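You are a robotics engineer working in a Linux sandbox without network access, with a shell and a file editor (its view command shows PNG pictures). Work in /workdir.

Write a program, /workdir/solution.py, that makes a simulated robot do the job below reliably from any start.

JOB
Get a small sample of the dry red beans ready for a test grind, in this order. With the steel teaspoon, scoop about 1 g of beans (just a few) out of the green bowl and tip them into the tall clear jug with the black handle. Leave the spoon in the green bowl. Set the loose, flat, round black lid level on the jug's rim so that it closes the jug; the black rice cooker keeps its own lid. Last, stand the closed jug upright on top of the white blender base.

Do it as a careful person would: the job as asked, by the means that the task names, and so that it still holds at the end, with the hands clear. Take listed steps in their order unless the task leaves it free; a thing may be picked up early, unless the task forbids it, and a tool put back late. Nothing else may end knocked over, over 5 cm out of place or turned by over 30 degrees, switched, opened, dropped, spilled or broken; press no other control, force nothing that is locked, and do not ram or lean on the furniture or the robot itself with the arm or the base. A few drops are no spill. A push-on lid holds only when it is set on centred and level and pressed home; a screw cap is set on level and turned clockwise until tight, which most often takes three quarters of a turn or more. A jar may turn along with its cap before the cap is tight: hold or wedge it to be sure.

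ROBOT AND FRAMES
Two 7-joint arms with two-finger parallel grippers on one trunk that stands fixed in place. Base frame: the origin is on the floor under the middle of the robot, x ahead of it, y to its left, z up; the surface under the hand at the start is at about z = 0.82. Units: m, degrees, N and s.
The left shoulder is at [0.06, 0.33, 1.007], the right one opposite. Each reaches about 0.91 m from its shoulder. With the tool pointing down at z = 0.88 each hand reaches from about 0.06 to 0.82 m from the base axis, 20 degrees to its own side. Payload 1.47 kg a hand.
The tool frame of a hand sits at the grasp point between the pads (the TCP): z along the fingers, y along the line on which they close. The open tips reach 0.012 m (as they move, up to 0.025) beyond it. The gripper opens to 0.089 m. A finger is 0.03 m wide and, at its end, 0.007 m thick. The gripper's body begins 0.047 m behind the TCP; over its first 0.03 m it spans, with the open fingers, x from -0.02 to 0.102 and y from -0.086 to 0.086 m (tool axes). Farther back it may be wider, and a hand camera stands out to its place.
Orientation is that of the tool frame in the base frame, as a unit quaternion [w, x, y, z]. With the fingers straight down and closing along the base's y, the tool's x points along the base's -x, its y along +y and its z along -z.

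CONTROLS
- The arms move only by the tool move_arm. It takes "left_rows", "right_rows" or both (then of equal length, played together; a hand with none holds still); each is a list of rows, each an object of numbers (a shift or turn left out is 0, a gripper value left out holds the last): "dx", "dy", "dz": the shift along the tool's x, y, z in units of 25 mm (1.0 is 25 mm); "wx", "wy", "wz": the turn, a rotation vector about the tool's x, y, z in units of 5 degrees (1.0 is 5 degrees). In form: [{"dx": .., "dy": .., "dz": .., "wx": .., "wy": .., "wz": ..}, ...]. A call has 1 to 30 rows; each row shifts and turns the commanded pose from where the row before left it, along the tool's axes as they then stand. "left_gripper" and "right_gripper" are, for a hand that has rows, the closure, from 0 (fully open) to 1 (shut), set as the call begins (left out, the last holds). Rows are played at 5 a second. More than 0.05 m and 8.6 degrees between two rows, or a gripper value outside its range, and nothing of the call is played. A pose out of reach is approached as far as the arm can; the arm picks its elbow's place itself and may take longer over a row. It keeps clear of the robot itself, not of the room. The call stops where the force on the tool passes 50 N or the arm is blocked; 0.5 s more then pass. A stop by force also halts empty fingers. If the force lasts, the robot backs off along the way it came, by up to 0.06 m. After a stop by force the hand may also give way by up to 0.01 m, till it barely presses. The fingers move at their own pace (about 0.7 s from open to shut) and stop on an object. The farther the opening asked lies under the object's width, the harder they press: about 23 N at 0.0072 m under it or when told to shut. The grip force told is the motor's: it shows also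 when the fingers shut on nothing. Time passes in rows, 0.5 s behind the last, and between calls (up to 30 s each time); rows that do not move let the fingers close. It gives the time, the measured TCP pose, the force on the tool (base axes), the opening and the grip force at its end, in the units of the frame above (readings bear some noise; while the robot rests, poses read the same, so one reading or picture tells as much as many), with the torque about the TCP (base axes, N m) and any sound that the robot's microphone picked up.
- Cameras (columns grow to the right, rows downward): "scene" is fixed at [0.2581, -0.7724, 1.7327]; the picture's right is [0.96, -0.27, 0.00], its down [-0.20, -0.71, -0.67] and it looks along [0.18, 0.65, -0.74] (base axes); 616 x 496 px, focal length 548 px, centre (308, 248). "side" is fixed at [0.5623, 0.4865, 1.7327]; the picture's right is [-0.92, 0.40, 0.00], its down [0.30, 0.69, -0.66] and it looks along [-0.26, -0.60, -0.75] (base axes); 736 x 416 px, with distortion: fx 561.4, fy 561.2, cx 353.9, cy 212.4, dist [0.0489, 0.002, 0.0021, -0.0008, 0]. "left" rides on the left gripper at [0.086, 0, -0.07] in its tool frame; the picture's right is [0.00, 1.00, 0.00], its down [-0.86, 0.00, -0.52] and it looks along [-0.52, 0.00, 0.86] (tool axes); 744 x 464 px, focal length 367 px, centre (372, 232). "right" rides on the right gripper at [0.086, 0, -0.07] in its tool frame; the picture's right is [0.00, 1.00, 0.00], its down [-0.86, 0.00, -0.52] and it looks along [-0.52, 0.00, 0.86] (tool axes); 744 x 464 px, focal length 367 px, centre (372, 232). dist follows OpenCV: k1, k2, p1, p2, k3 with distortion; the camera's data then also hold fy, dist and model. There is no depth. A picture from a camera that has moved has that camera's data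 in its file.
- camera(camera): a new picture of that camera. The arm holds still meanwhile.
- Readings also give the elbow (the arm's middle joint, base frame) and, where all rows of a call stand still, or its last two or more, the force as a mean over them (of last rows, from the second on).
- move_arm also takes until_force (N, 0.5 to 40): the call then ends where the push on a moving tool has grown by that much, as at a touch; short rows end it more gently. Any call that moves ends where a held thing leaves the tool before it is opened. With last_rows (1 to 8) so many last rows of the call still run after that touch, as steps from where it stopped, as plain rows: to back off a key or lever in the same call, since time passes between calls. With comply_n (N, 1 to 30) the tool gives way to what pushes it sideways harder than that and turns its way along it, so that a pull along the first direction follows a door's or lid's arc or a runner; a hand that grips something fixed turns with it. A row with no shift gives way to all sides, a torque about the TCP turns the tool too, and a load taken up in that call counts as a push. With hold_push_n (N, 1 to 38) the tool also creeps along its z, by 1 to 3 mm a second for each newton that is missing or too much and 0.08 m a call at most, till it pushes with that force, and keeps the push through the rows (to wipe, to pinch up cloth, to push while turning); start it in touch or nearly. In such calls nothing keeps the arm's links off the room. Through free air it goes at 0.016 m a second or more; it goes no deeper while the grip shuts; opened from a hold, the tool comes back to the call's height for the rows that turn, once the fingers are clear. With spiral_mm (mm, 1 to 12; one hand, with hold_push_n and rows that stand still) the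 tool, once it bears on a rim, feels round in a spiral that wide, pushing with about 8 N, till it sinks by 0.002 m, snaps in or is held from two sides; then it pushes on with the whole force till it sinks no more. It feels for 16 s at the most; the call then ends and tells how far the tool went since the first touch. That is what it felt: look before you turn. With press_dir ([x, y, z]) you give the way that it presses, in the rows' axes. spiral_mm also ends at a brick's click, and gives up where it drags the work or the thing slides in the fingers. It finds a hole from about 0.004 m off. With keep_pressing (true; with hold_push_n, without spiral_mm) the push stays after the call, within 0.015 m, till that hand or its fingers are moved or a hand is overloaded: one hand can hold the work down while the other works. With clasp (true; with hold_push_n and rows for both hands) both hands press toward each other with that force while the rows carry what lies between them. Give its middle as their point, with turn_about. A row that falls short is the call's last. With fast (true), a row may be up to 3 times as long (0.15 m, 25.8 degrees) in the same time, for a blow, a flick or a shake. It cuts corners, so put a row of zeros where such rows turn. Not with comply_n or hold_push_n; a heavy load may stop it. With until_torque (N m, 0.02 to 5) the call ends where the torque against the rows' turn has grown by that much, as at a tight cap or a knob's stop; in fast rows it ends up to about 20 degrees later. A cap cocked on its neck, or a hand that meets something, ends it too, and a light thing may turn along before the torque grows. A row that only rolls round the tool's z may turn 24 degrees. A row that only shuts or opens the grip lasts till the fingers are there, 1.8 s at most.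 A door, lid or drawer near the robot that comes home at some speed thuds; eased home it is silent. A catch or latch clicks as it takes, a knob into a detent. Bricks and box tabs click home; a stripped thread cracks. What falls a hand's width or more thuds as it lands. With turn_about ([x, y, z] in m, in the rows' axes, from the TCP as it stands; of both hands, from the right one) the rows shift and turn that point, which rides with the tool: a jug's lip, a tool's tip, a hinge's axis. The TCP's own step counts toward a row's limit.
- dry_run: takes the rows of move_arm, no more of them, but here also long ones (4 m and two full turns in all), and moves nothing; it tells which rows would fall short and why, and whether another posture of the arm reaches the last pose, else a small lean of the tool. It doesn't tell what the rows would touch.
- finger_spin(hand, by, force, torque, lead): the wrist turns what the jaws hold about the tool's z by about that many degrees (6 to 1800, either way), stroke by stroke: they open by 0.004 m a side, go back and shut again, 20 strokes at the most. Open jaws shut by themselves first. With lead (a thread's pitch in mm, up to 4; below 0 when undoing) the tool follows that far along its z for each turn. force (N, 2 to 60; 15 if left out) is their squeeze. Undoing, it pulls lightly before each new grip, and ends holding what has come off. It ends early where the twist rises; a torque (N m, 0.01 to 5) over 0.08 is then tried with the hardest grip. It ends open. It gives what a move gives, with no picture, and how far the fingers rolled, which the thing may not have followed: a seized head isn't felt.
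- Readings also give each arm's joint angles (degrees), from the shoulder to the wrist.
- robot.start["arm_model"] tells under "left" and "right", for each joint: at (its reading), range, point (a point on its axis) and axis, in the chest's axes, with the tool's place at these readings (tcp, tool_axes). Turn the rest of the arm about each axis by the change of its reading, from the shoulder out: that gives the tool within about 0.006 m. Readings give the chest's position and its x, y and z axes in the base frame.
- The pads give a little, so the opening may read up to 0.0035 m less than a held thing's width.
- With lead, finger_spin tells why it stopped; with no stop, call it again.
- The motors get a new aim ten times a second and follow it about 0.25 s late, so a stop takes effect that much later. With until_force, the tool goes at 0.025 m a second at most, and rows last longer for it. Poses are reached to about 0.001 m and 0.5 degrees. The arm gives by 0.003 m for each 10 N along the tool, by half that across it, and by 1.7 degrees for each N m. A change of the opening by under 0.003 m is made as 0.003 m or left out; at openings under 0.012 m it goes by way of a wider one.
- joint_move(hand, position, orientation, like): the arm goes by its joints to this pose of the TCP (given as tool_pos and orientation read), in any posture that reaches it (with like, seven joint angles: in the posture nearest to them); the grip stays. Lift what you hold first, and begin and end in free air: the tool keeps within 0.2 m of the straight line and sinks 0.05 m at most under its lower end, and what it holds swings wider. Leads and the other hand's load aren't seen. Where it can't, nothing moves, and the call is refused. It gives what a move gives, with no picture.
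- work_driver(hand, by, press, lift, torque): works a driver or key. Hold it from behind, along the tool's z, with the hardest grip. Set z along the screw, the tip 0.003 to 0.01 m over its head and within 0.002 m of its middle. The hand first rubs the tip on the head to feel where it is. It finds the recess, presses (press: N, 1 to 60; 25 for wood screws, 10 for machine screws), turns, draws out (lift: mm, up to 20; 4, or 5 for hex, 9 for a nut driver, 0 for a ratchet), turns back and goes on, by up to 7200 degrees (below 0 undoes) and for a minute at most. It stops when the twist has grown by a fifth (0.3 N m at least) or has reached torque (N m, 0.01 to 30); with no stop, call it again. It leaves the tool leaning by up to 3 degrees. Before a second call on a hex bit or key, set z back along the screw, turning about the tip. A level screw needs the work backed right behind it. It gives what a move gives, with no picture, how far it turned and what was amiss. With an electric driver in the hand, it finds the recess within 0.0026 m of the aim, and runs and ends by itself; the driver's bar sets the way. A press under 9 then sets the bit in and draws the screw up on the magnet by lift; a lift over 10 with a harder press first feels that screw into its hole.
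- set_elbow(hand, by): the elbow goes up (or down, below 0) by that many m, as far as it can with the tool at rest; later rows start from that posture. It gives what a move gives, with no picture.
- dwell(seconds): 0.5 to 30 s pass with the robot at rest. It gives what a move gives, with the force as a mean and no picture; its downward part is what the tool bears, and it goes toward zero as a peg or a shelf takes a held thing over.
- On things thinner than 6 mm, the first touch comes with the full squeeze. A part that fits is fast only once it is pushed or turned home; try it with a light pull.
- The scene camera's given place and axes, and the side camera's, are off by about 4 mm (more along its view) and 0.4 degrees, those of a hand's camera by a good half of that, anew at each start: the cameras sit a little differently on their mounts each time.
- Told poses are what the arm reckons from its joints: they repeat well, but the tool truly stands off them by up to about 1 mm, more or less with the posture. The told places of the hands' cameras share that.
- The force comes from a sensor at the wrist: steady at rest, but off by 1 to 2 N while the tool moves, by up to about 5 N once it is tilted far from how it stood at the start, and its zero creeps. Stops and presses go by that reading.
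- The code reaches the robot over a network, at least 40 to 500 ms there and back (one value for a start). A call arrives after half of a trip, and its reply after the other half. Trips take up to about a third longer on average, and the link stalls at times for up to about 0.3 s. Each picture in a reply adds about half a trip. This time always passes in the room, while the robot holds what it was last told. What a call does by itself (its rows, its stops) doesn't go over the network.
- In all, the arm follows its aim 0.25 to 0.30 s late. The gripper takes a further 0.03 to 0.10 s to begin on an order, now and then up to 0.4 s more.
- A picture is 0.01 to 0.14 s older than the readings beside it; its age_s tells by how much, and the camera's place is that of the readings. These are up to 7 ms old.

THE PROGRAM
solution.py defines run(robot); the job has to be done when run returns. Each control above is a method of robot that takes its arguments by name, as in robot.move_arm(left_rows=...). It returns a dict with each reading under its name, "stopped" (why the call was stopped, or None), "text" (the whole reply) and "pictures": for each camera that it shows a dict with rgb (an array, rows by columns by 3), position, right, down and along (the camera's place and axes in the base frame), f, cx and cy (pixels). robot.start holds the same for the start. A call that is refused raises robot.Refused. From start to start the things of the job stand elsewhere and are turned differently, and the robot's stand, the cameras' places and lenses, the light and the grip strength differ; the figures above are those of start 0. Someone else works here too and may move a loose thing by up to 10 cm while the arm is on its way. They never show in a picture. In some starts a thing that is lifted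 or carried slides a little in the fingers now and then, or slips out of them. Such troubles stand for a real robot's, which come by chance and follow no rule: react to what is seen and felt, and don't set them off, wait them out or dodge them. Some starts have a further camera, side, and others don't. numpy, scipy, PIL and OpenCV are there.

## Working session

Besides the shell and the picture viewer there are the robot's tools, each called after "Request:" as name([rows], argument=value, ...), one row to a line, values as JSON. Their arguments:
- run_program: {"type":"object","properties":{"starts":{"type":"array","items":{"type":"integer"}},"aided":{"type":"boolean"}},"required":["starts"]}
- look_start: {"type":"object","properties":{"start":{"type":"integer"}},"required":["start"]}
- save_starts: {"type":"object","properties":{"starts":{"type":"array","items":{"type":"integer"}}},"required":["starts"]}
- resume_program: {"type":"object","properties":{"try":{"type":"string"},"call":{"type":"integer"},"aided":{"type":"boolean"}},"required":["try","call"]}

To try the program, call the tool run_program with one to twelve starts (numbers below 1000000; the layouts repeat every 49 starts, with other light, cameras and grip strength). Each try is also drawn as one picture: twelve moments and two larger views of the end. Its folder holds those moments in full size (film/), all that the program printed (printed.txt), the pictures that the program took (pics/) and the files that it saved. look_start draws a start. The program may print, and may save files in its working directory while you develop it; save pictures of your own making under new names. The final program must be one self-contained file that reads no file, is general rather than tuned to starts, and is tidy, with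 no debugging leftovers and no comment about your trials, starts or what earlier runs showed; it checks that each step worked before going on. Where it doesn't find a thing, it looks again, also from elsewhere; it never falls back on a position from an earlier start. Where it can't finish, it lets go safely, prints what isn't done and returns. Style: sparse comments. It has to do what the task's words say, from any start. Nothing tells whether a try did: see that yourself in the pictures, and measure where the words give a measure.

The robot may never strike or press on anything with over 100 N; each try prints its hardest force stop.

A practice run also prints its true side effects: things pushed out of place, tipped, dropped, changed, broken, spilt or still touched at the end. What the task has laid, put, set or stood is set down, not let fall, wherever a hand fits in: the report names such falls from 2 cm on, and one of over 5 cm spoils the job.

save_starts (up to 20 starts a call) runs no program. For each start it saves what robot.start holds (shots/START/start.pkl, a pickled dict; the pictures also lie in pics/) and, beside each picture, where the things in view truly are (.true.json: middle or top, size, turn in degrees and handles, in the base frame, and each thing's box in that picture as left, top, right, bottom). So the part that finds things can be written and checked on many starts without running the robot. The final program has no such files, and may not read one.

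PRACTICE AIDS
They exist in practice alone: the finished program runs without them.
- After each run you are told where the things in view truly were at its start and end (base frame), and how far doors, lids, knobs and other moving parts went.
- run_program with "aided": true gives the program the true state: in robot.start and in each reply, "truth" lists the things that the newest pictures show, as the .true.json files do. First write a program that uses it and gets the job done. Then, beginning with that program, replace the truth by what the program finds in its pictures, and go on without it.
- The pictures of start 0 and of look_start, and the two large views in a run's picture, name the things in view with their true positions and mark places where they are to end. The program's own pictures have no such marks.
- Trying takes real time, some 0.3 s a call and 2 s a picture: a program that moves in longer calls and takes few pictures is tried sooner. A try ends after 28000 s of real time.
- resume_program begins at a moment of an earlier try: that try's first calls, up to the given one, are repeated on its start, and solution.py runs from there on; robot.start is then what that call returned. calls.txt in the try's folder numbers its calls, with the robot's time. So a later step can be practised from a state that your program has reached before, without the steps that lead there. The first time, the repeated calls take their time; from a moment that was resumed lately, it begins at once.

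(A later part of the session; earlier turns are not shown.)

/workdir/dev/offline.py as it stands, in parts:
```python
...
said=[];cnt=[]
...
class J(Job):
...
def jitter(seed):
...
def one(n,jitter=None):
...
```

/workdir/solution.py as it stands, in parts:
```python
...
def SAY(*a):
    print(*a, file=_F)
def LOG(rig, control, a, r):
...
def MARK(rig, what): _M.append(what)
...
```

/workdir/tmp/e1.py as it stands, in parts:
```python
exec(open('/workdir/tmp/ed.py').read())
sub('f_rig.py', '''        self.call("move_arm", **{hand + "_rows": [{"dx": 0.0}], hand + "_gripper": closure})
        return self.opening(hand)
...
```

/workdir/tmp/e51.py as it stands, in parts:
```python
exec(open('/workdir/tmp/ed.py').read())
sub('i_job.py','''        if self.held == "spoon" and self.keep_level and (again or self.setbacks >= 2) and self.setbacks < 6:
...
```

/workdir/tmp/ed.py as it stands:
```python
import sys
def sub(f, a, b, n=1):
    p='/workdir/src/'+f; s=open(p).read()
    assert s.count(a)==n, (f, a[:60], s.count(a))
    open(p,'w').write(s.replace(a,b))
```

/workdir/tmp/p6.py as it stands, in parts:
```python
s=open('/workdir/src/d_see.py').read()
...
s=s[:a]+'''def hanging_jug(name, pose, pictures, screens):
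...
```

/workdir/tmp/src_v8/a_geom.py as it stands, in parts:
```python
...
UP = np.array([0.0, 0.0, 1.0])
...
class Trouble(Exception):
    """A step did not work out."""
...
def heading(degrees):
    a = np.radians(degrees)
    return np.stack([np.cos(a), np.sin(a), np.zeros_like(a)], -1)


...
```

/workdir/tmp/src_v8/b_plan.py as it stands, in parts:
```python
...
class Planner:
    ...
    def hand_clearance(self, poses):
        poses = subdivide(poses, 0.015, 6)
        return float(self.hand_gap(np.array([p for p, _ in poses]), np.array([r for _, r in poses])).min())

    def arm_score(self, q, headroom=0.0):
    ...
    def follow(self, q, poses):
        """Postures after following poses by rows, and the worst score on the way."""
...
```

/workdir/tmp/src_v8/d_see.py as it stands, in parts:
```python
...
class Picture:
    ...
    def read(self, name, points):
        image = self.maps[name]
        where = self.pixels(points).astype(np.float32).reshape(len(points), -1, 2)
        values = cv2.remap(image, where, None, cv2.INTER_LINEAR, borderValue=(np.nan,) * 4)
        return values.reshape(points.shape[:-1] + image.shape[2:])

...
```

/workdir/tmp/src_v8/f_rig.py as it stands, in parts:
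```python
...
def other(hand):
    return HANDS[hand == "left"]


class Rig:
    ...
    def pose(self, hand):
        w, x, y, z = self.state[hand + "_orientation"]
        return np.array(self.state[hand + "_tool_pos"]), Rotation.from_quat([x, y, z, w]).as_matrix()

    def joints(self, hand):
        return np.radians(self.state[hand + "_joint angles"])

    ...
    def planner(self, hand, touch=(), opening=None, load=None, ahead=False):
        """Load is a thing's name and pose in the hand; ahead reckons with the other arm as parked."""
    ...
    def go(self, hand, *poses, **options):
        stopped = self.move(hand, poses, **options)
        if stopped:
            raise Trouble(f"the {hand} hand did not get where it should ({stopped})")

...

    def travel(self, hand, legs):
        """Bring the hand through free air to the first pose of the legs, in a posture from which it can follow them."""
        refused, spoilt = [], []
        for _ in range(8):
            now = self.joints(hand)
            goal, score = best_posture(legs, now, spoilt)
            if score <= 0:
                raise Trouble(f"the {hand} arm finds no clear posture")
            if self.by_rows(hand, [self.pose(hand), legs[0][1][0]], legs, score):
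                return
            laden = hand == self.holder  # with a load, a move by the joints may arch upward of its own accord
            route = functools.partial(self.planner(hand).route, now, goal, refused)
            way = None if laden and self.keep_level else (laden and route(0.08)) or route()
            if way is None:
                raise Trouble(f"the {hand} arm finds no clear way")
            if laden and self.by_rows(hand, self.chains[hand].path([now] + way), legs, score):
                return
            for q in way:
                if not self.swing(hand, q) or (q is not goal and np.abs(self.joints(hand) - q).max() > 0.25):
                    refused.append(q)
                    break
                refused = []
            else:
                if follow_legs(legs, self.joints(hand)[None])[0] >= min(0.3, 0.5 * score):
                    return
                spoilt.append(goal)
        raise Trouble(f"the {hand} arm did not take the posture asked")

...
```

```bash
cd /workdir && grep "^2 " tmp/o1.txt; cat > tmp/t54.py <<'EOF'
import sys
exec(open('/workdir/dev/offline.py').read().split("if __name__")[0])
_park=J.park
def park(s,hand,watched=None):
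    try: return _park(s,hand,watched)
    except Trouble:
        q=s.joints(hand); pl=s.planner(hand)
        print('park fail',hand,np.degrees(q).round(),s.pose(hand)[0],s.pose(hand)[1][:,2],pl.arm_score(q[None]),pl.hand_clearance([s.pose(hand)]),'other',np.degrees(s.joints(other(hand))).round(),s.pose(other(hand))[0], s.counter.wall,{k:v[0][:2] for k,v in s.counter.poses.items()})
        pickle.dump((dict(s.state),s.counter.poses,s.counter.extra),open('tmp/st2.pkl','wb'))
        raise SystemExit
J.park=park
os.environ['ALL']='1'
try: one(2)
finally: print(said[-6:])
EOF
OMP_NUM_THREADS=1 python3 tmp/t54.py
```

```text
2 FAIL [mount_jug: the left arm finds no clear way][clear_away: the left arm finds no clear way][clear_away: the left arm finds no clear way][clear_away: the left arm finds no clear way][clear_away: the left arm finds no clear way] cpu22 J:spoon:put_aside:[52,-76,-89,46,-15,21,12] J:spoon:dip_into_bowl:[53,26,-69,-39,24,43,-50] R reac(R,-15,-15,0.0,180)0.61 look(R,-120,0.52)-0.51
park fail left [ 52.  58.   5.  33. -78. 136. 103.] [0.5365 0.0632 1.1256] [ 0.12    0.9775 -0.1736] [0.1762] 0.020573527932167053 other [-65. -31.  33.  95.  55. 107. 103.] [ 0.4464 -0.2384  1.2839] 0.8450000000000006 {'bowl': array([0.346, 0.04 ]), 'base': array([0.651, 0.116]), 'cooker': array([0.619, 0.4  ]), 'yellow': array([0.2885, 0.3885]), 'blue': array([0.3867, 0.5209]), 'closed jug': array([0.651, 0.116])}
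['lay(0,)0.7', 'take(R,180,-15,0)0.61', 'put(180,)0.7', 'put(L,-1,7,10,0.19,0)0.47', 'carr(0.19,0)0.7', 'look(R,-120,0.52)-0.51']
```

```bash
cd /workdir && cat > tmp/e52.py <<'EOF'
exec(open('/workdir/tmp/ed.py').read())
sub('f_rig.py','''            if way is None:
                raise Trouble(f"the {hand} arm finds no clear way")
''','''            if way is None:
                self.edge_away(hand)
                continue
''')
sub('f_rig.py','''    def travel(self, hand, legs):
''','''    def edge_away(self, hand):
        """Shift the hand a little, to where it and the arm have more room."""
        (p, r), free, now = self.pose(hand), self.planner(hand), self.joints(hand)[None]
        room = lambda q, way: min(free.arm_score(q)[0], free.hand_clearance(way) / 0.04)
        here = room(now, [(p, r)])

        def gain(end):
            there, worst = free.follow(now, [(p, r), end])
            clear = min(worst[0], room(now, [(p, r), end])) > min(here - 0.05, 0.5)
            return clear * (room(there, [end]) - here)

        end = max([(p + 0.07 * out + rise * UP, r) for out in heading(np.arange(0, 360, 30)) for rise in (-0.03, 0, 0.03)], key=gain)
        if gain(end) < 0.1:
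            raise Trouble(f"the {hand} arm finds no clear way")
        self.go(hand, end, step=0.015, until_force=8)

    def travel(self, hand, legs):
''')
EOF
python3 tmp/e52.py; cat > tmp/t55.py <<'EOF'
import sys
exec(open('/workdir/dev/offline.py').read().split("if __name__")[0])
_e=J.edge_away
def e(s,hand):
    a=s.pose(hand)[0]; sc=s.planner(hand).arm_score(s.joints(hand)[None])[0]; _e(s,hand); cnt.insert(0,f'EDGE{a.round(2)}{sc:.2f}->{(s.pose(hand)[0]-a).round(2)}{s.planner(hand).arm_score(s.joints(hand)[None])[0]:.2f}')
J.edge_away=e
for a in sys.argv[1:]:
    n,_,seed=a.partition(':'); print(seed and seed+'/',end=''); one(int(n),jitter(int(seed)) if seed else None)
EOF
OMP_NUM_THREADS=1 python3 tmp/t55.py 2 | cut -c1-300; (OMP_NUM_THREADS=1 timeout 500 python3 tmp/t55.py $(for i in $(seq 0 24); do echo $i:21; done) > tmp/o1.txt 2>&1 &  OMP_NUM_THREADS=1 timeout 500 python3 tmp/t55.py $(for i in $(seq 25 48); do echo $i:21; done) > tmp/o2.txt 2>&1; wait); sed 's/ J:[^ ]*//g; s/ R\b//g' tmp/o1.txt tmp/o2.txt | cut -c1-260
```

```text
2 ok cpu15 EDGE[0.54 0.06 1.13]0.18->[-0.06  0.04 -0.03]0.76 J:spoon:put_aside:[52,-76,-89,46,-15,21,12] J:spoon:dip_into_bowl:[53,26,-69,-39,24,43,-50] R reac(R,-15,-15,0.0,180)0.61 look(R,-120,0.52)-0.51
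21/0 ok cpu12 look(L,120,0.52)0.06
21/1 ok cpu6
21/2 ok cpu6
21/3 ok cpu15
21/4 ok cpu11 reac(R,0,0,0.0,180)0.53 look(L,150,0.44)-0.26
21/5 ok cpu10
21/6 ok cpu9
21/7 ok cpu10 scoo(-150,(-150,72,0))0.22
21/8 ok cpu13 reac(L,0,0,0.0,0)0.6 put((0.2900000000000006),(-0.050000000000000044),-90,0.235)0.16 look(L,120,0.52)0.11
21/9 ok cpu16 scoo(30,(30,35,85))0.17
21/10 ok cpu11 look(R,-150,0.44)-0.21
21/11 ok cpu10
21/12 ok cpu9
21/13 ok cpu8 reac(R,-15,-15,0.0,0)0.02
21/14 ok cpu23 scoo(-120,(-120,72,0))0.15 scoo(-120,(-120,72,0))0.22
21/15 ok cpu11 reac(R,15,0,-0.045,0)0.52
21/16 ok cpu8
21/17 ok cpu8 take(L,180,-30,0)0.24
21/18 ok cpu5
21/19 ok cpu8
21/20 ok cpu6 take(L,135,-30,0)0.19
21/21 ok cpu10
21/22 ok cpu6
21/23 ok cpu10 put(L,-1,20,43,0.19,0)-0.16
21/24 ok cpu7 reac(L,35,35,-0.045,0)0.08 put((0.33500000000000063),(-0.3),-90,0.235)0.23
21/25 ok cpu5
21/26 ok cpu9
21/27 ok cpu10 put(R,-1,6,0,0.19,0)0.11
21/28 ok cpu6
21/29 ok cpu11 reac(L,15,0,0.0,0)0.7 put(R,1,9,20,0.19,-110)-0.01
21/30 ok cpu11
21/31 ok cpu7 reac(L,-15,-15,0.0,0)0.66 look(R,-120,0.52)0.23
21/32 ok cpu6
21/33 ok cpu14 tip(0.0607,(-30,58,0),(0.11297004551819266))0.22 scoo(-30,(-30,35,85))0.22
21/34 ok cpu26
21/35 ok cpu8 scoo(30,(30,72,0))0.22
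21/36 ok cpu6
21/37 ok cpu7
21/38 ok cpu8
21/39 ok cpu15 scoo(30,(0,35,-85))0.23 scoo(30,(0,35,-85))0.23 scoo(30,(0,35,-85))-0.07 scoo(30,(0,35,-85))-0.25
21/40 ok cpu13
21/41 ok cpu6 reac(L,-15,-15,0.0,0)0.66
21/42 ok cpu6 reac(L,-15,-15,0.0,0)0.66
21/43 ok cpu12
21/44 ok cpu8 reac(L,15,0,-0.045,0)0.45
21/45 ok cpu31 reac(L,0,0,0.0,180)0.57
21/46 ok cpu10
21/47 ok cpu6
21/48 ok cpu7
```

```bash
cd /workdir && cat > tmp/e53.py <<'EOF'
exec(open('/workdir/tmp/ed.py').read())
sub('f_rig.py','''room = lambda q, way: min(free.arm_score(q)[0], free.hand_clearance(way) / 0.04)''','''room = lambda q, way: min(free.arm_score(q)[0], free.hand_clearance(way) / 0.04, 1.0)''')
EOF
python3 tmp/e53.py; OMP_NUM_THREADS=1 python3 tmp/t55.py 2 | cut -c1-200; ./build.sh final; python3 -m py_compile solution.py && python3 -m pyflakes solution.py; grep -c "DEV\|SAY\|MARK\|LOG(" solution.py; wc -l solution.py; cp solution.py tmp/solution_037.py
```

```text
2 ok cpu14 EDGE[0.54 0.06 1.13]0.18->[-0.06  0.04 -0.03]0.76 J:spoon:put_aside:[52,-76,-89,46,-15,21,12] J:spoon:dip_into_bowl:[53,26,-69,-39,24,43,-50] R reac(R,-15,-15,0.0,180)0.61 look(R,-120,0.52)
1974 solution.py
0
1974 solution.py
python3.13: No module named pyflakes
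```

Request:
run_program(starts=[1053,1058,1059,1060,1061,1062,1063,1064,1065,1066,1067,1068])

```text
start 1053: the program ran to its end; ended at 855 s after 507 calls; force stops 0; side effects: none; picture: runs/037_start1053/film.png
truly, at the start (base frame, m): teaspoon middle [0.282, 0.161, 0.827], turned 74.0 degrees; plastic bowl middle [0.44, -0.05, 0.85], turned 180.0 degrees; blender jug middle [0.495, 0.09, 0.923], turned 180.0 degrees; blender lid middle [0.515, -0.239, 0.839], turned 164.0 degrees; blender middle [0.769, -0.121, 0.895], turned -36.0 degrees; plastic mug middle [0.398, 0.306, 0.868], turned 20.0 degrees
truly, at the end (base frame, m): teaspoon middle [0.4, -0.05, 0.867], turned -2.0 degrees; plastic bowl middle [0.44, -0.05, 0.85], turned 180.0 degrees; blender jug middle [0.747, -0.121, 1.073], turned 178.0 degrees; blender lid middle [0.773, -0.125, 1.182], turned 49.0 degrees; blender middle [0.769, -0.121, 0.895], turned -36.0 degrees; plastic mug middle [0.398, 0.566, 0.868], turned 20.0 degrees; plastic mug middle [0.398, 0.306, 0.868], turned 20.0 degrees; plastic mug middle [0.498, 0.436, 0.868], turned 20.0 degrees
truly, parts that move: rice cooker heat dial turns from 210 (shut) to 0 (open) degrees: 210 at the start, 210 to 210 on the way, 210 at the end; blender speed dial turns from 0 (shut) to 120 (open) degrees: 0 at the start, 0 to 0 on the way, 0 at the end; blender drive turns from 0 (shut) to 180 (open) degrees: -0 at the start, -0 to -0 on the way, 0 at the end; left food cupboard door turns from 0 (shut) to 108 (open) degrees: 0 at the start, 0 to 0 on the way, 0 at the end; right food cupboard door turns from 0 (shut) to 108 (open) degrees: 0 at the start, 0 to 0 on the way, 0 at the end
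Done, with 4 beans in the jug.

start 1058: the program ran to its end; ended at 428 s after 272 calls; force stops 0; side effects: none; picture: runs/037_start1058/film.png
truly, at the start (base frame, m): teaspoon middle [0.296, 0.207, 0.827], turned -140.0 degrees; plastic bowl middle [0.508, -0.06, 0.85], turned 180.0 degrees; blender jug middle [0.554, 0.147, 0.923], turned 1.0 degrees; blender lid middle [0.416, -0.324, 0.839], turned 132.0 degrees; blender middle [0.802, 0.01, 0.895], turned 34.0 degrees; plastic mug middle [0.466, 0.296, 0.868], turned 20.0 degrees
truly, at the end (base frame, m): teaspoon middle [0.493, -0.086, 0.864], turned 59.0 degrees; plastic bowl middle [0.509, -0.06, 0.85], turned -180.0 degrees; blender jug middle [0.807, -0.014, 1.073], turned -68.0 degrees; blender lid middle [0.799, 0.012, 1.182], turned 63.0 degrees; blender middle [0.802, 0.01, 0.895], turned 34.0 degrees; plastic mug middle [0.466, 0.556, 0.868], turned 20.0 degrees; plastic mug middle [0.466, 0.296, 0.868], turned 20.0 degrees
truly, parts that move: rice cooker heat dial turns from 210 (shut) to 0 (open) degrees: 210 at the start, 210 to 210 on the way, 210 at the end; blender drive turns from 0 (shut) to 180 (open) degrees: -0 at the start, -0 to -0 on the way, 0 at the end; blender speed dial turns from 0 (shut) to 120 (open) degrees: 0 at the start, 0 to 0 on the way, 0 at the end; left food cupboard door turns from 0 (shut) to 108 (open) degrees: 0 at the start, 0 to 0 on the way, 0 at the end
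Done, with 4 beans in the jug.

start 1059: the program ran to its end; ended at 285 s after 151 calls; force stops 0; side effects: none; picture: runs/037_start1059/film.png
truly, at the start (base frame, m): teaspoon middle [0.271, 0.104, 0.827], turned 51.0 degrees; plastic bowl middle [0.478, -0.142, 0.85], turned -95.0 degrees; blender jug middle [0.445, 0.021, 0.923], turned 180.0 degrees; blender lid middle [0.332, -0.358, 0.839], turned -102.0 degrees; blender middle [0.718, -0.103, 0.895], turned 156.0 degrees; plastic mug middle [0.348, 0.237, 0.868], turned 20.0 degrees
truly, at the end (base frame, m): teaspoon middle [0.464, -0.301, 0.827], turned 60.0 degrees; plastic bowl middle [0.478, -0.142, 0.85], turned -95.0 degrees; blender jug middle [0.445, 0.021, 0.923], turned 180.0 degrees; blender lid middle [0.332, -0.358, 0.839], turned -102.0 degrees; blender middle [0.718, -0.103, 0.895], turned 156.0 degrees; plastic mug middle [0.348, 0.497, 0.868], turned 20.0 degrees; plastic mug middle [0.448, 0.367, 0.868], turned 20.0 degrees; duster middle [0.55, -0.701, 1.459], its own corners [[0.534, -0.578, 1.355], [0.533, -0.812, 1.371], [0.571, -0.815, 1.355], [0.569, -0.583, 1.372]], 13% lying open; plastic mug middle [0.348, 0.237, 0.868], turned 20.0 degrees
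truly, parts that move: blender drive turns from 0 (shut) to 180 (open) degrees: -0 at the start, -0 to -0 on the way, -0 at the end; rice cooker heat dial turns from 210 (shut) to 0 (open) degrees: 210 at the start, 210 to 210 on the way, 210 at the end; blender speed dial turns from 0 (shut) to 120 (open) degrees: 0 at the start, 0 to 0 on the way, 0 at the end
While stopping: no clear way to look closer
Stopped: no clear way to look closer. Not done: tipping the beans into the jug, leaving the spoon in the bowl, closing the jug, standing the jug on the base, moving the hands clear.

start 1060: the program ran to its end; ended at 663 s after 365 calls; force stops 0; side effects: none; picture: runs/037_start1060/film.png
truly, at the start (base frame, m): teaspoon middle [0.336, 0.131, 0.827], turned -118.0 degrees; plastic bowl middle [0.484, -0.01, 0.85], turned 180.0 degrees; blender jug middle [0.489, 0.172, 0.923], turned -87.0 degrees; blender lid middle [0.321, -0.338, 0.839], turned 178.0 degrees; blender middle [0.739, -0.146, 0.895], turned 37.0 degrees; plastic mug middle [0.441, 0.346, 0.868], turned 20.0 degrees
truly, at the end (base frame, m): teaspoon middle [0.451, -0.028, 0.864], turned 30.0 degrees; plastic bowl middle [0.477, -0.012, 0.85], turned -178.0 degrees; blender jug middle [0.726, -0.166, 1.073], turned -121.0 degrees; blender lid middle [0.74, -0.144, 1.182], turned 143.0 degrees; blender middle [0.739, -0.146, 0.895], turned 37.0 degrees; plastic mug middle [0.441, 0.606, 0.868], turned 20.0 degrees; plastic mug middle [0.441, 0.346, 0.868], turned 20.0 degrees; plastic mug middle [0.541, 0.476, 0.868], turned 20.0 degrees
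truly, parts that move: rice cooker heat dial turns from 210 (shut) to 0 (open) degrees: 210 at the start, 210 to 210 on the way, 210 at the end; blender drive turns from 0 (shut) to 180 (open) degrees: -0 at the start, -0 to -0 on the way, 0 at the end; blender speed dial turns from 0 (shut) to 120 (open) degrees: 0 at the start, 0 to 0 on the way, 0 at the end; tap spout turns from 0 (shut) to 60 (open) degrees: 0 at the start, 0 to 0 on the way, 0 at the end
Done, with 4 beans in the jug.

start 1061: the program ran to its end; ended at 872 s after 525 calls; force stops 0; side effects: none; picture: runs/037_start1061/film.png
truly, at the start (base frame, m): teaspoon middle [0.283, 0.268, 0.827], turned 108.0 degrees; plastic bowl middle [0.39, 0.101, 0.85], turned 180.0 degrees; blender jug middle [0.445, 0.241, 0.923], turned -180.0 degrees; blender lid middle [0.364, -0.12, 0.839], turned 102.0 degrees; blender middle [0.687, -0.031, 0.895], turned 82.0 degrees; plastic mug middle [0.348, 0.457, 0.868], turned 20.0 degrees
truly, at the end (base frame, m): teaspoon middle [0.358, 0.101, 0.864], turned 0.0 degrees; plastic bowl middle [0.39, 0.101, 0.85], turned 180.0 degrees; blender jug middle [0.662, -0.029, 1.073], turned 177.0 degrees; blender lid middle [0.688, -0.032, 1.182], turned 114.0 degrees; blender middle [0.687, -0.031, 0.895], turned 82.0 degrees; plastic mug middle [0.348, 0.457, 0.868], turned 20.0 degrees; plastic mug middle [0.448, 0.587, 0.868], turned 20.0 degrees; plastic mug middle [0.348, 0.717, 0.868], turned 20.0 degrees; rice cooker heat dial middle [0.533, 0.461, 0.872], turned to 210.0 degrees (shut 210.0, open 0.0); rice cooker lid middle [0.663, 0.461, 1.035], turned -90.0 degrees
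truly, parts that move: rice cooker heat dial turns from 210 (shut) to 0 (open) degrees: 210 at the start, 210 to 210 on the way, 210 at the end; blender drive turns from 0 (shut) to 180 (open) degrees: -0 at the start, -0 to -0 on the way, -0 at the end; blender speed dial turns from 0 (shut) to 120 (open) degrees: 0 at the start, 0 to 0 on the way, 0 at the end; right food cupboard door turns from 0 (shut) to 108 (open) degrees: 0 at the start, 0 to 0 on the way, 0 at the end
Done, with 4 beans in the jug.

start 1062: the program ran to its end; ended at 331 s after 191 calls; force stops 0; side effects: none; picture: runs/037_start1062/film.png
truly, at the start (base frame, m): teaspoon middle [0.3, 0.0, 0.827], turned 0.0 degrees; plastic bowl middle [0.39, -0.14, 0.85], turned 180.0 degrees; blender jug middle [0.445, 0.0, 0.923], turned -180.0 degrees; blender lid middle [0.433, -0.395, 0.839], turned 97.0 degrees; blender middle [0.681, -0.037, 0.895], turned 174.0 degrees; plastic mug middle [0.347, 0.216, 0.868], turned 20.0 degrees; rice cooker lid middle [0.663, 0.22, 1.035], turned -90.0 degrees; rice cooker heat dial middle [0.533, 0.22, 0.872], turned to 210.0 degrees (shut 210.0, open 0.0)
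truly, at the end (base frame, m): teaspoon middle [0.359, -0.14, 0.864], turned -1.0 degrees; plastic bowl middle [0.39, -0.14, 0.85], turned -180.0 degrees; blender jug middle [0.656, -0.036, 1.073], turned 174.0 degrees; blender lid middle [0.681, -0.042, 1.182], turned -179.0 degrees; blender middle [0.681, -0.037, 0.895], turned 174.0 degrees; plastic mug middle [0.347, 0.476, 0.868], turned 20.0 degrees; plastic mug middle [0.447, 0.346, 0.868], turned 20.0 degrees
truly, parts that move: rice cooker heat dial turns from 210 (shut) to 0 (open) degrees: 210 at the start, 210 to 210 on the way, 210 at the end; blender drive turns from 0 (shut) to 180 (open) degrees: -0 at the start, -0 to -0 on the way, 0 at the end; blender speed dial turns from 0 (shut) to 120 (open) degrees: 0 at the start, 0 to 0 on the way, 0 at the end; right food cupboard door turns from 0 (shut) to 108 (open) degrees: 0 at the start, 0 to 0 on the way, 0 at the end
Done, with 4 beans in the jug.

start 1063: the program ran to its end; ended at 384 s after 212 calls; force stops 0; side effects: none; picture: runs/037_start1063/film.png
truly, at the start (base frame, m): teaspoon middle [0.281, 0.129, 0.827], turned -7.0 degrees; plastic bowl middle [0.484, -0.339, 0.85], turned 90.0 degrees; blender jug middle [0.445, 0.014, 0.923], turned 180.0 degrees; blender lid middle [0.297, -0.304, 0.839], turned 12.0 degrees; blender middle [0.731, -0.117, 0.895], turned 101.0 degrees; plastic mug middle [0.348, 0.23, 0.868], turned 20.0 degrees; rice cooker heat dial middle [0.533, 0.234, 0.872], turned to 210.0 degrees (shut 210.0, open 0.0); rice cooker lid middle [0.663, 0.234, 1.035], turned -90.0 degrees
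truly, at the end (base frame, m): teaspoon middle [0.456, -0.355, 0.865], turned 30.0 degrees; plastic bowl middle [0.484, -0.339, 0.85], turned 90.0 degrees; blender jug middle [0.709, -0.119, 1.073], turned -180.0 degrees; blender lid middle [0.736, -0.12, 1.182], turned 12.0 degrees; blender middle [0.731, -0.117, 0.895], turned 101.0 degrees; plastic mug middle [0.348, 0.49, 0.868], turned 20.0 degrees; plastic mug middle [0.448, 0.36, 0.868], turned 20.0 degrees; plastic mug middle [0.348, 0.23, 0.868], turned 20.0 degrees
truly, parts that move: rice cooker heat dial turns from 210 (shut) to 0 (open) degrees: 210 at the start, 210 to 210 on the way, 210 at the end; blender drive turns from 0 (shut) to 180 (open) degrees: -0 at the start, -0 to -0 on the way, -0 at the end; blender speed dial turns from 0 (shut) to 120 (open) degrees: 0 at the start, 0 to 0 on the way, 0 at the end; left food cupboard door turns from 0 (shut) to 108 (open) degrees: 0 at the start, 0 to 0 on the way, 0 at the end
Done, with 4 beans in the jug.

start 1064: the program ran to its end; ended at 699 s after 404 calls; force stops 0; side effects: none; picture: runs/037_start1064/film.png
truly, at the start (base frame, m): teaspoon middle [0.228, 0.172, 0.827], turned 90.0 degrees; plastic bowl middle [0.39, -0.109, 0.85], turned 180.0 degrees; blender jug middle [0.445, 0.031, 0.923], turned -180.0 degrees; blender lid middle [0.288, -0.313, 0.839], turned -167.0 degrees; blender middle [0.672, -0.216, 0.895], turned -154.0 degrees; blender drive middle [0.672, -0.216, 0.966], turned to -0.0 degrees (shut 0.0, open 180.0); plastic mug middle [0.347, 0.247, 0.868], turned 20.0 degrees; blender speed dial middle [0.631, -0.133, 0.905], turned to 0.0 degrees (shut 0.0, open 120.0)
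truly, at the end (base frame, m): teaspoon middle [0.417, -0.123, 0.864], turned 150.0 degrees; plastic bowl middle [0.389, -0.108, 0.85], turned -180.0 degrees; blender jug middle [0.649, -0.216, 1.073], turned -180.0 degrees; blender lid middle [0.676, -0.214, 1.182], turned -164.0 degrees; blender middle [0.672, -0.216, 0.895], turned -154.0 degrees; plastic mug middle [0.347, 0.507, 0.868], turned 20.0 degrees; plastic mug middle [0.447, 0.377, 0.868], turned 20.0 degrees; duster middle [0.55, -0.701, 1.459], its own corners [[0.534, -0.578, 1.355], [0.534, -0.812, 1.371], [0.571, -0.815, 1.355], [0.569, -0.583, 1.372]], 13% lying open; plastic mug middle [0.347, 0.247, 0.868], turned 20.0 degrees
truly, parts that move: blender drive turns from 0 (shut) to 180 (open) degrees: -0 at the start, -0 to -0 on the way, 0 at the end; blender speed dial turns from 0 (shut) to 120 (open) degrees: 0 at the start, 0 to 0 on the way, 0 at the end; rice cooker heat dial turns from 210 (shut) to 0 (open) degrees: 210 at the start, 210 to 210 on the way, 210 at the end; left food cupboard door turns from 0 (shut) to 108 (open) degrees: 0 at the start, 0 to 0 on the way, 0 at the end
Done, with 4 beans in the jug.

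start 1065: the program ran to its end; ended at 842 s after 512 calls; force stops 0; side effects: none; picture: runs/037_start1065/film.png
truly, at the start (base frame, m): teaspoon middle [0.35, -0.039, 0.827], turned 0.0 degrees; plastic bowl middle [0.44, -0.179, 0.85], turned 180.0 degrees; blender jug middle [0.495, -0.039, 0.923], turned -180.0 degrees; blender lid middle [0.404, -0.405, 0.839], turned -151.0 degrees; blender middle [0.704, -0.358, 0.895], turned 43.0 degrees; plastic mug middle [0.397, 0.177, 0.868], turned 20.0 degrees; rice cooker lid middle [0.713, 0.181, 1.035], turned -90.0 degrees
truly, at the end (base frame, m): teaspoon middle [0.453, -0.205, 0.864], turned 120.0 degrees; plastic bowl middle [0.438, -0.179, 0.85], turned -179.0 degrees; blender jug middle [0.683, -0.36, 1.073], turned -179.0 degrees; blender lid middle [0.708, -0.361, 1.182], turned -165.0 degrees; blender middle [0.704, -0.358, 0.895], turned 43.0 degrees; plastic mug middle [0.397, 0.437, 0.868], turned 20.0 degrees
truly, parts that move: rice cooker heat dial turns from 210 (shut) to 0 (open) degrees: 210 at the start, 210 to 210 on the way, 210 at the end; blender drive turns from 0 (shut) to 180 (open) degrees: -0 at the start, -0 to -0 on the way, -0 at the end; blender speed dial turns from 0 (shut) to 120 (open) degrees: 0 at the start, 0 to 0 on the way, 0 at the end; left food cupboard door turns from 0 (shut) to 108 (open) degrees: 0 at the start, 0 to 0 on the way, 0 at the end; tap spout turns from 0 (shut) to 60 (open) degrees: 0 at the start, 0 to 0 on the way, 0 at the end; right food cupboard door turns from 0 (shut) to 108 (open) degrees: 0 at the start, 0 to 0 on the way, 0 at the end
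Done, with 4 beans in the jug.

start 1066: the program ran to its end; ended at 252 s after 179 calls; force stops 0; side effects: none; picture: runs/037_start1066/film.png
truly, at the start (base frame, m): teaspoon middle [0.3, -0.042, 0.827], turned 0.0 degrees; plastic bowl middle [0.39, -0.182, 0.85], turned 180.0 degrees; blender jug middle [0.445, -0.042, 0.923], turned -180.0 degrees; blender lid middle [0.322, -0.387, 0.839], turned -18.0 degrees; blender middle [0.606, -0.332, 0.895], turned 151.0 degrees; plastic mug middle [0.347, 0.174, 0.868], turned 20.0 degrees; rice cooker lid middle [0.663, 0.178, 1.035], turned -90.0 degrees; blender drive middle [0.606, -0.332, 0.966], turned to -0.0 degrees (shut 0.0, open 180.0)
truly, at the end (base frame, m): teaspoon middle [0.365, -0.166, 0.864], turned -30.0 degrees; plastic bowl middle [0.39, -0.182, 0.85], turned 180.0 degrees; blender jug middle [0.584, -0.33, 1.073], turned 180.0 degrees; blender lid middle [0.61, -0.332, 1.182], turned 44.0 degrees; blender middle [0.606, -0.332, 0.895], turned 151.0 degrees; plastic mug middle [0.347, 0.434, 0.868], turned 20.0 degrees; plastic mug middle [0.447, 0.304, 0.868], turned 20.0 degrees; blender drive middle [0.606, -0.332, 0.966], turned to -0.0 degrees (shut 0.0, open 180.0)
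truly, parts that move: blender drive turns from 0 (shut) to 180 (open) degrees: -0 at the start, -0 to -0 on the way, -0 at the end; rice cooker heat dial turns from 210 (shut) to 0 (open) degrees: 210 at the start, 210 to 210 on the way, 210 at the end; blender speed dial turns from 0 (shut) to 120 (open) degrees: 0 at the start, 0 to 0 on the way, 0 at the end; tap spout turns from 0 (shut) to 60 (open) degrees: 0 at the start, 0 to 0 on the way, 0 at the end
Done, with 4 beans in the jug.

start 1067: the program ran to its end; ended at 1101 s after 598 calls; force stops 0; side effects: none; picture: runs/037_start1067/film.png
truly, at the start (base frame, m): teaspoon middle [0.242, 0.043, 0.827], turned 110.0 degrees; plastic bowl middle [0.36, -0.156, 0.85], turned 15.0 degrees; blender jug middle [0.445, 0.039, 0.923], turned 180.0 degrees; blender lid middle [0.305, -0.335, 0.839], turned 173.0 degrees; blender middle [0.585, -0.208, 0.895], turned 173.0 degrees; blender drive middle [0.585, -0.208, 0.966], turned to -0.0 degrees (shut 0.0, open 180.0); left food cupboard door middle [0.557, -0.001, 1.694], turned to 0.0 degrees (shut 0.0, open 108.0); rice cooker lid middle [0.663, 0.259, 1.035], turned -90.0 degrees
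truly, at the end (base frame, m): teaspoon middle [0.339, -0.168, 0.865], turned 30.0 degrees; plastic bowl middle [0.366, -0.153, 0.85], turned 13.0 degrees; blender jug middle [0.562, -0.208, 1.073], turned 177.0 degrees; blender lid middle [0.588, -0.212, 1.182], turned 169.0 degrees; blender middle [0.585, -0.208, 0.895], turned 173.0 degrees; plastic mug middle [0.348, 0.515, 0.868], turned 20.0 degrees; plastic mug middle [0.448, 0.385, 0.868], turned 20.0 degrees; plastic mug middle [0.348, 0.255, 0.868], turned 20.0 degrees
truly, parts that move: blender drive turns from 0 (shut) to 180 (open) degrees: -0 at the start, -0 to -0 on the way, 0 at the end; left food cupboard door turns from 0 (shut) to 108 (open) degrees: 0 at the start, 0 to 0 on the way, 0 at the end; blender speed dial turns from 0 (shut) to 120 (open) degrees: 0 at the start, 0 to 0 on the way, 0 at the end; rice cooker heat dial turns from 210 (shut) to 0 (open) degrees: 210 at the start, 210 to 210 on the way, 210 at the end
Done, with 4 beans in the jug.

start 1068: the program ran to its end; ended at 833 s after 477 calls; force stops 0; side effects: none; picture: runs/037_start1068/film.png
truly, at the start (base frame, m): teaspoon middle [0.3, -0.044, 0.827], turned 0.0 degrees; plastic bowl middle [0.39, -0.184, 0.85], turned 180.0 degrees; blender jug middle [0.445, -0.044, 0.923], turned 180.0 degrees; blender lid middle [0.441, -0.38, 0.839], turned 116.0 degrees; blender middle [0.721, -0.314, 0.895], turned 180.0 degrees; plastic mug middle [0.348, 0.172, 0.868], turned 20.0 degrees
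truly, at the end (base frame, m): teaspoon middle [0.419, -0.195, 0.864], turned 150.0 degrees; plastic bowl middle [0.393, -0.181, 0.85], turned 180.0 degrees; blender jug middle [0.697, -0.315, 1.073], turned -177.0 degrees; blender lid middle [0.722, -0.313, 1.182], turned 172.0 degrees; blender middle [0.721, -0.314, 0.895], turned 180.0 degrees; plastic mug middle [0.348, 0.432, 0.868], turned 20.0 degrees; plastic mug middle [0.448, 0.302, 0.868], turned 20.0 degrees
truly, parts that move: rice cooker heat dial turns from 210 (shut) to 0 (open) degrees: 210 at the start, 210 to 210 on the way, 210 at the end; blender drive turns from 0 (shut) to 180 (open) degrees: -0 at the start, -0 to -0 on the way, 0 at the end; blender speed dial turns from 0 (shut) to 120 (open) degrees: 0 at the start, 0 to 0 on the way, 0 at the end; kettle switch turns from 0 (shut) to 14 (open) degrees: 0 at the start, 0 to 0 on the way, 0 at the end; kettle lid turns from 0 (shut) to 82 (open) degrees: -0 at the start, -0 to -0 on the way, -0 at the end; tap spout turns from 0 (shut) to 60 (open) degrees: 0 at the start, 0 to 0 on the way, 0 at the end; left food cupboard door turns from 0 (shut) to 108 (open) degrees: 0 at the start, 0 to 0 on the way, 0 at the end
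Done, with 4 beans in the jug.
```

View /workdir/runs/037_start1059/film.png

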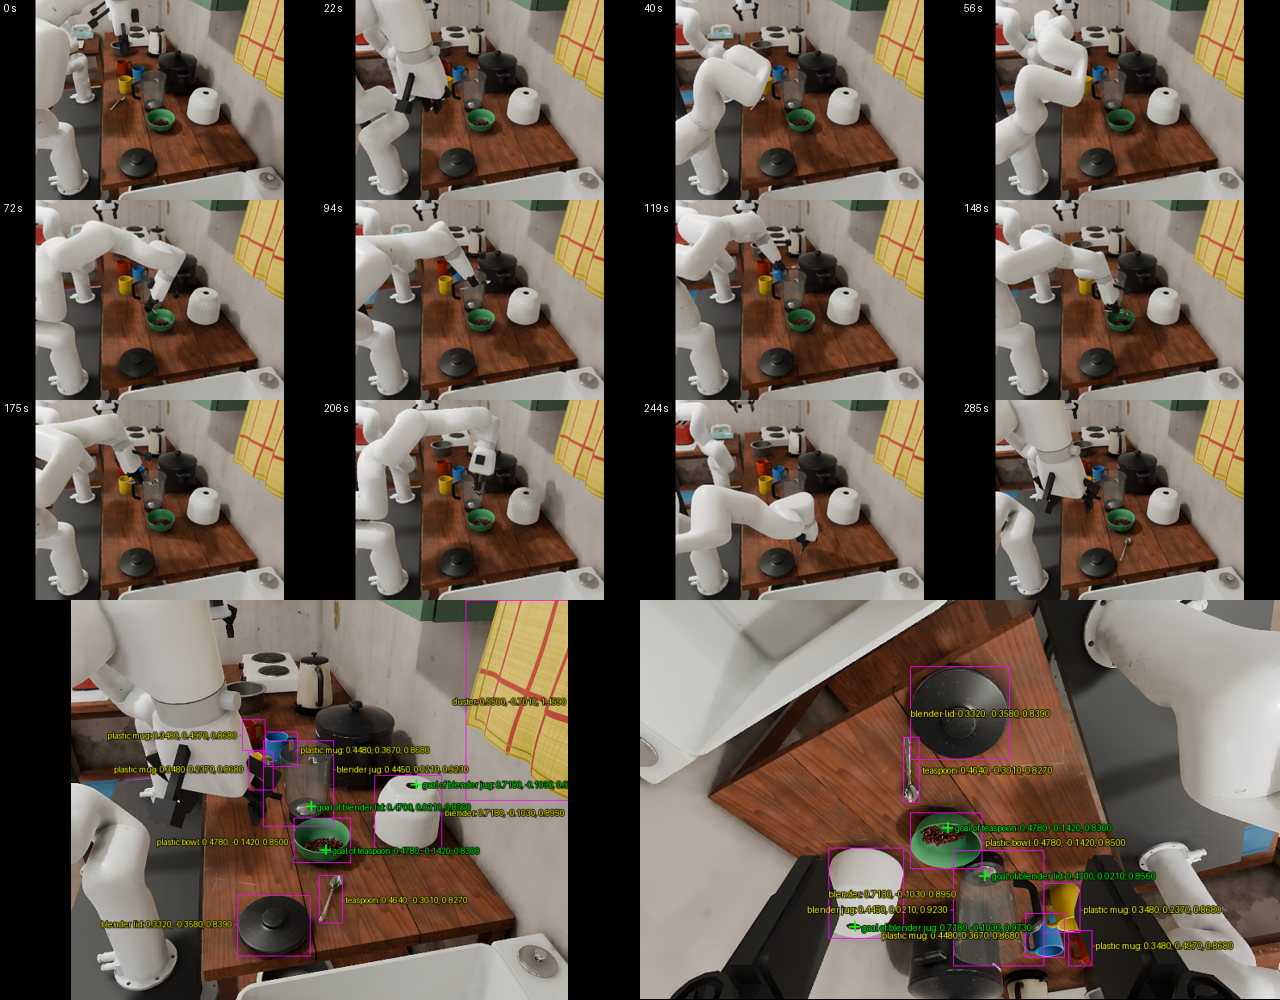

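```bash
cd /workdir; cut -c1-230 runs/037_start1059/calls.txt | tail -75; ls runs/037_start1059/pics/*.png | tail -40 | xargs -n1 basename | tr '\n' ' '
```

```text
77 155.4 s camera
78 157.3 s move_arm
79 157.8 s camera
80 158.6 s camera
81 162.8 s move_arm
82 164.3 s dwell
83 167.2 s move_arm
84 175.5 s move_arm
85 180.6 s move_arm
86 181.1 s camera
87 181.8 s camera
88 185.9 s move_arm
89 186.3 s camera
90 187.1 s camera
91 188.9 s dwell
92 192.0 s move_arm
93 192.4 s camera
94 193.2 s camera
95 195.4 s dwell
96 195.9 s camera
97 196.7 s camera
98 198.9 s dwell
99 199.5 s camera
100 200.3 s camera
101 202.5 s dwell
102 202.9 s camera
103 203.8 s camera
104 205.9 s dwell
105 206.4 s camera
106 207.2 s camera
107 209.5 s dwell
108 209.9 s camera
109 210.7 s camera
110 212.8 s dwell
111 213.3 s camera
112 214.2 s camera
113 216.3 s dwell
114 216.7 s camera
115 217.5 s camera
116 219.7 s dwell
117 220.1 s camera
118 221.0 s camera
119 223.2 s dwell
120 223.7 s camera
121 224.5 s camera
122 226.7 s dwell
123 227.1 s camera
124 227.9 s camera
125 230.5 s move_arm
126 232.7 s move_arm
127 233.1 s camera
128 233.9 s camera
129 234.6 s camera
130 244.0 s move_arm
131 244.5 s camera
132 246.4 s move_arm
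133 248.0 s dwell
134 250.9 s move_arm
135 252.4 s dwell
136 253.7 s move_arm
137 255.2 s dwell
138 256.4 s move_arm
139 257.9 s dwell
140 259.1 s move_arm
141 260.7 s dwell
142 262.1 s move_arm
143 264.0 s move_arm
144 264.4 s camera
145 265.2 s camera
146 274.4 s move_arm
147 274.8 s camera
148 275.6 s camera
149 277.7 s move_arm
150 283.1 s move_arm
151 284.7 s move_arm
090_left.png 092_right.png 097_right.png 099_right.png 102_right.png 103_left.png 111_right.png 112_left.png 115_right.png 116_left.png 119_left.png 120_right.png 122_left.png 124_right.png 126_left.png 127_right.png 129_left.png 130_right.png 132_left.png 134_right.png 136_left.png 137_right.png 139_left.png 140_right.png 142_left.png 143_right.png 146_left.png 147_right.png 149_left.png 150_right.png 152_left.png 153_right.png 157_right.png 158_left.png 159_right.png 162_right.png 176_right.png 177_left.png 180_right.png 181_left.png 
```

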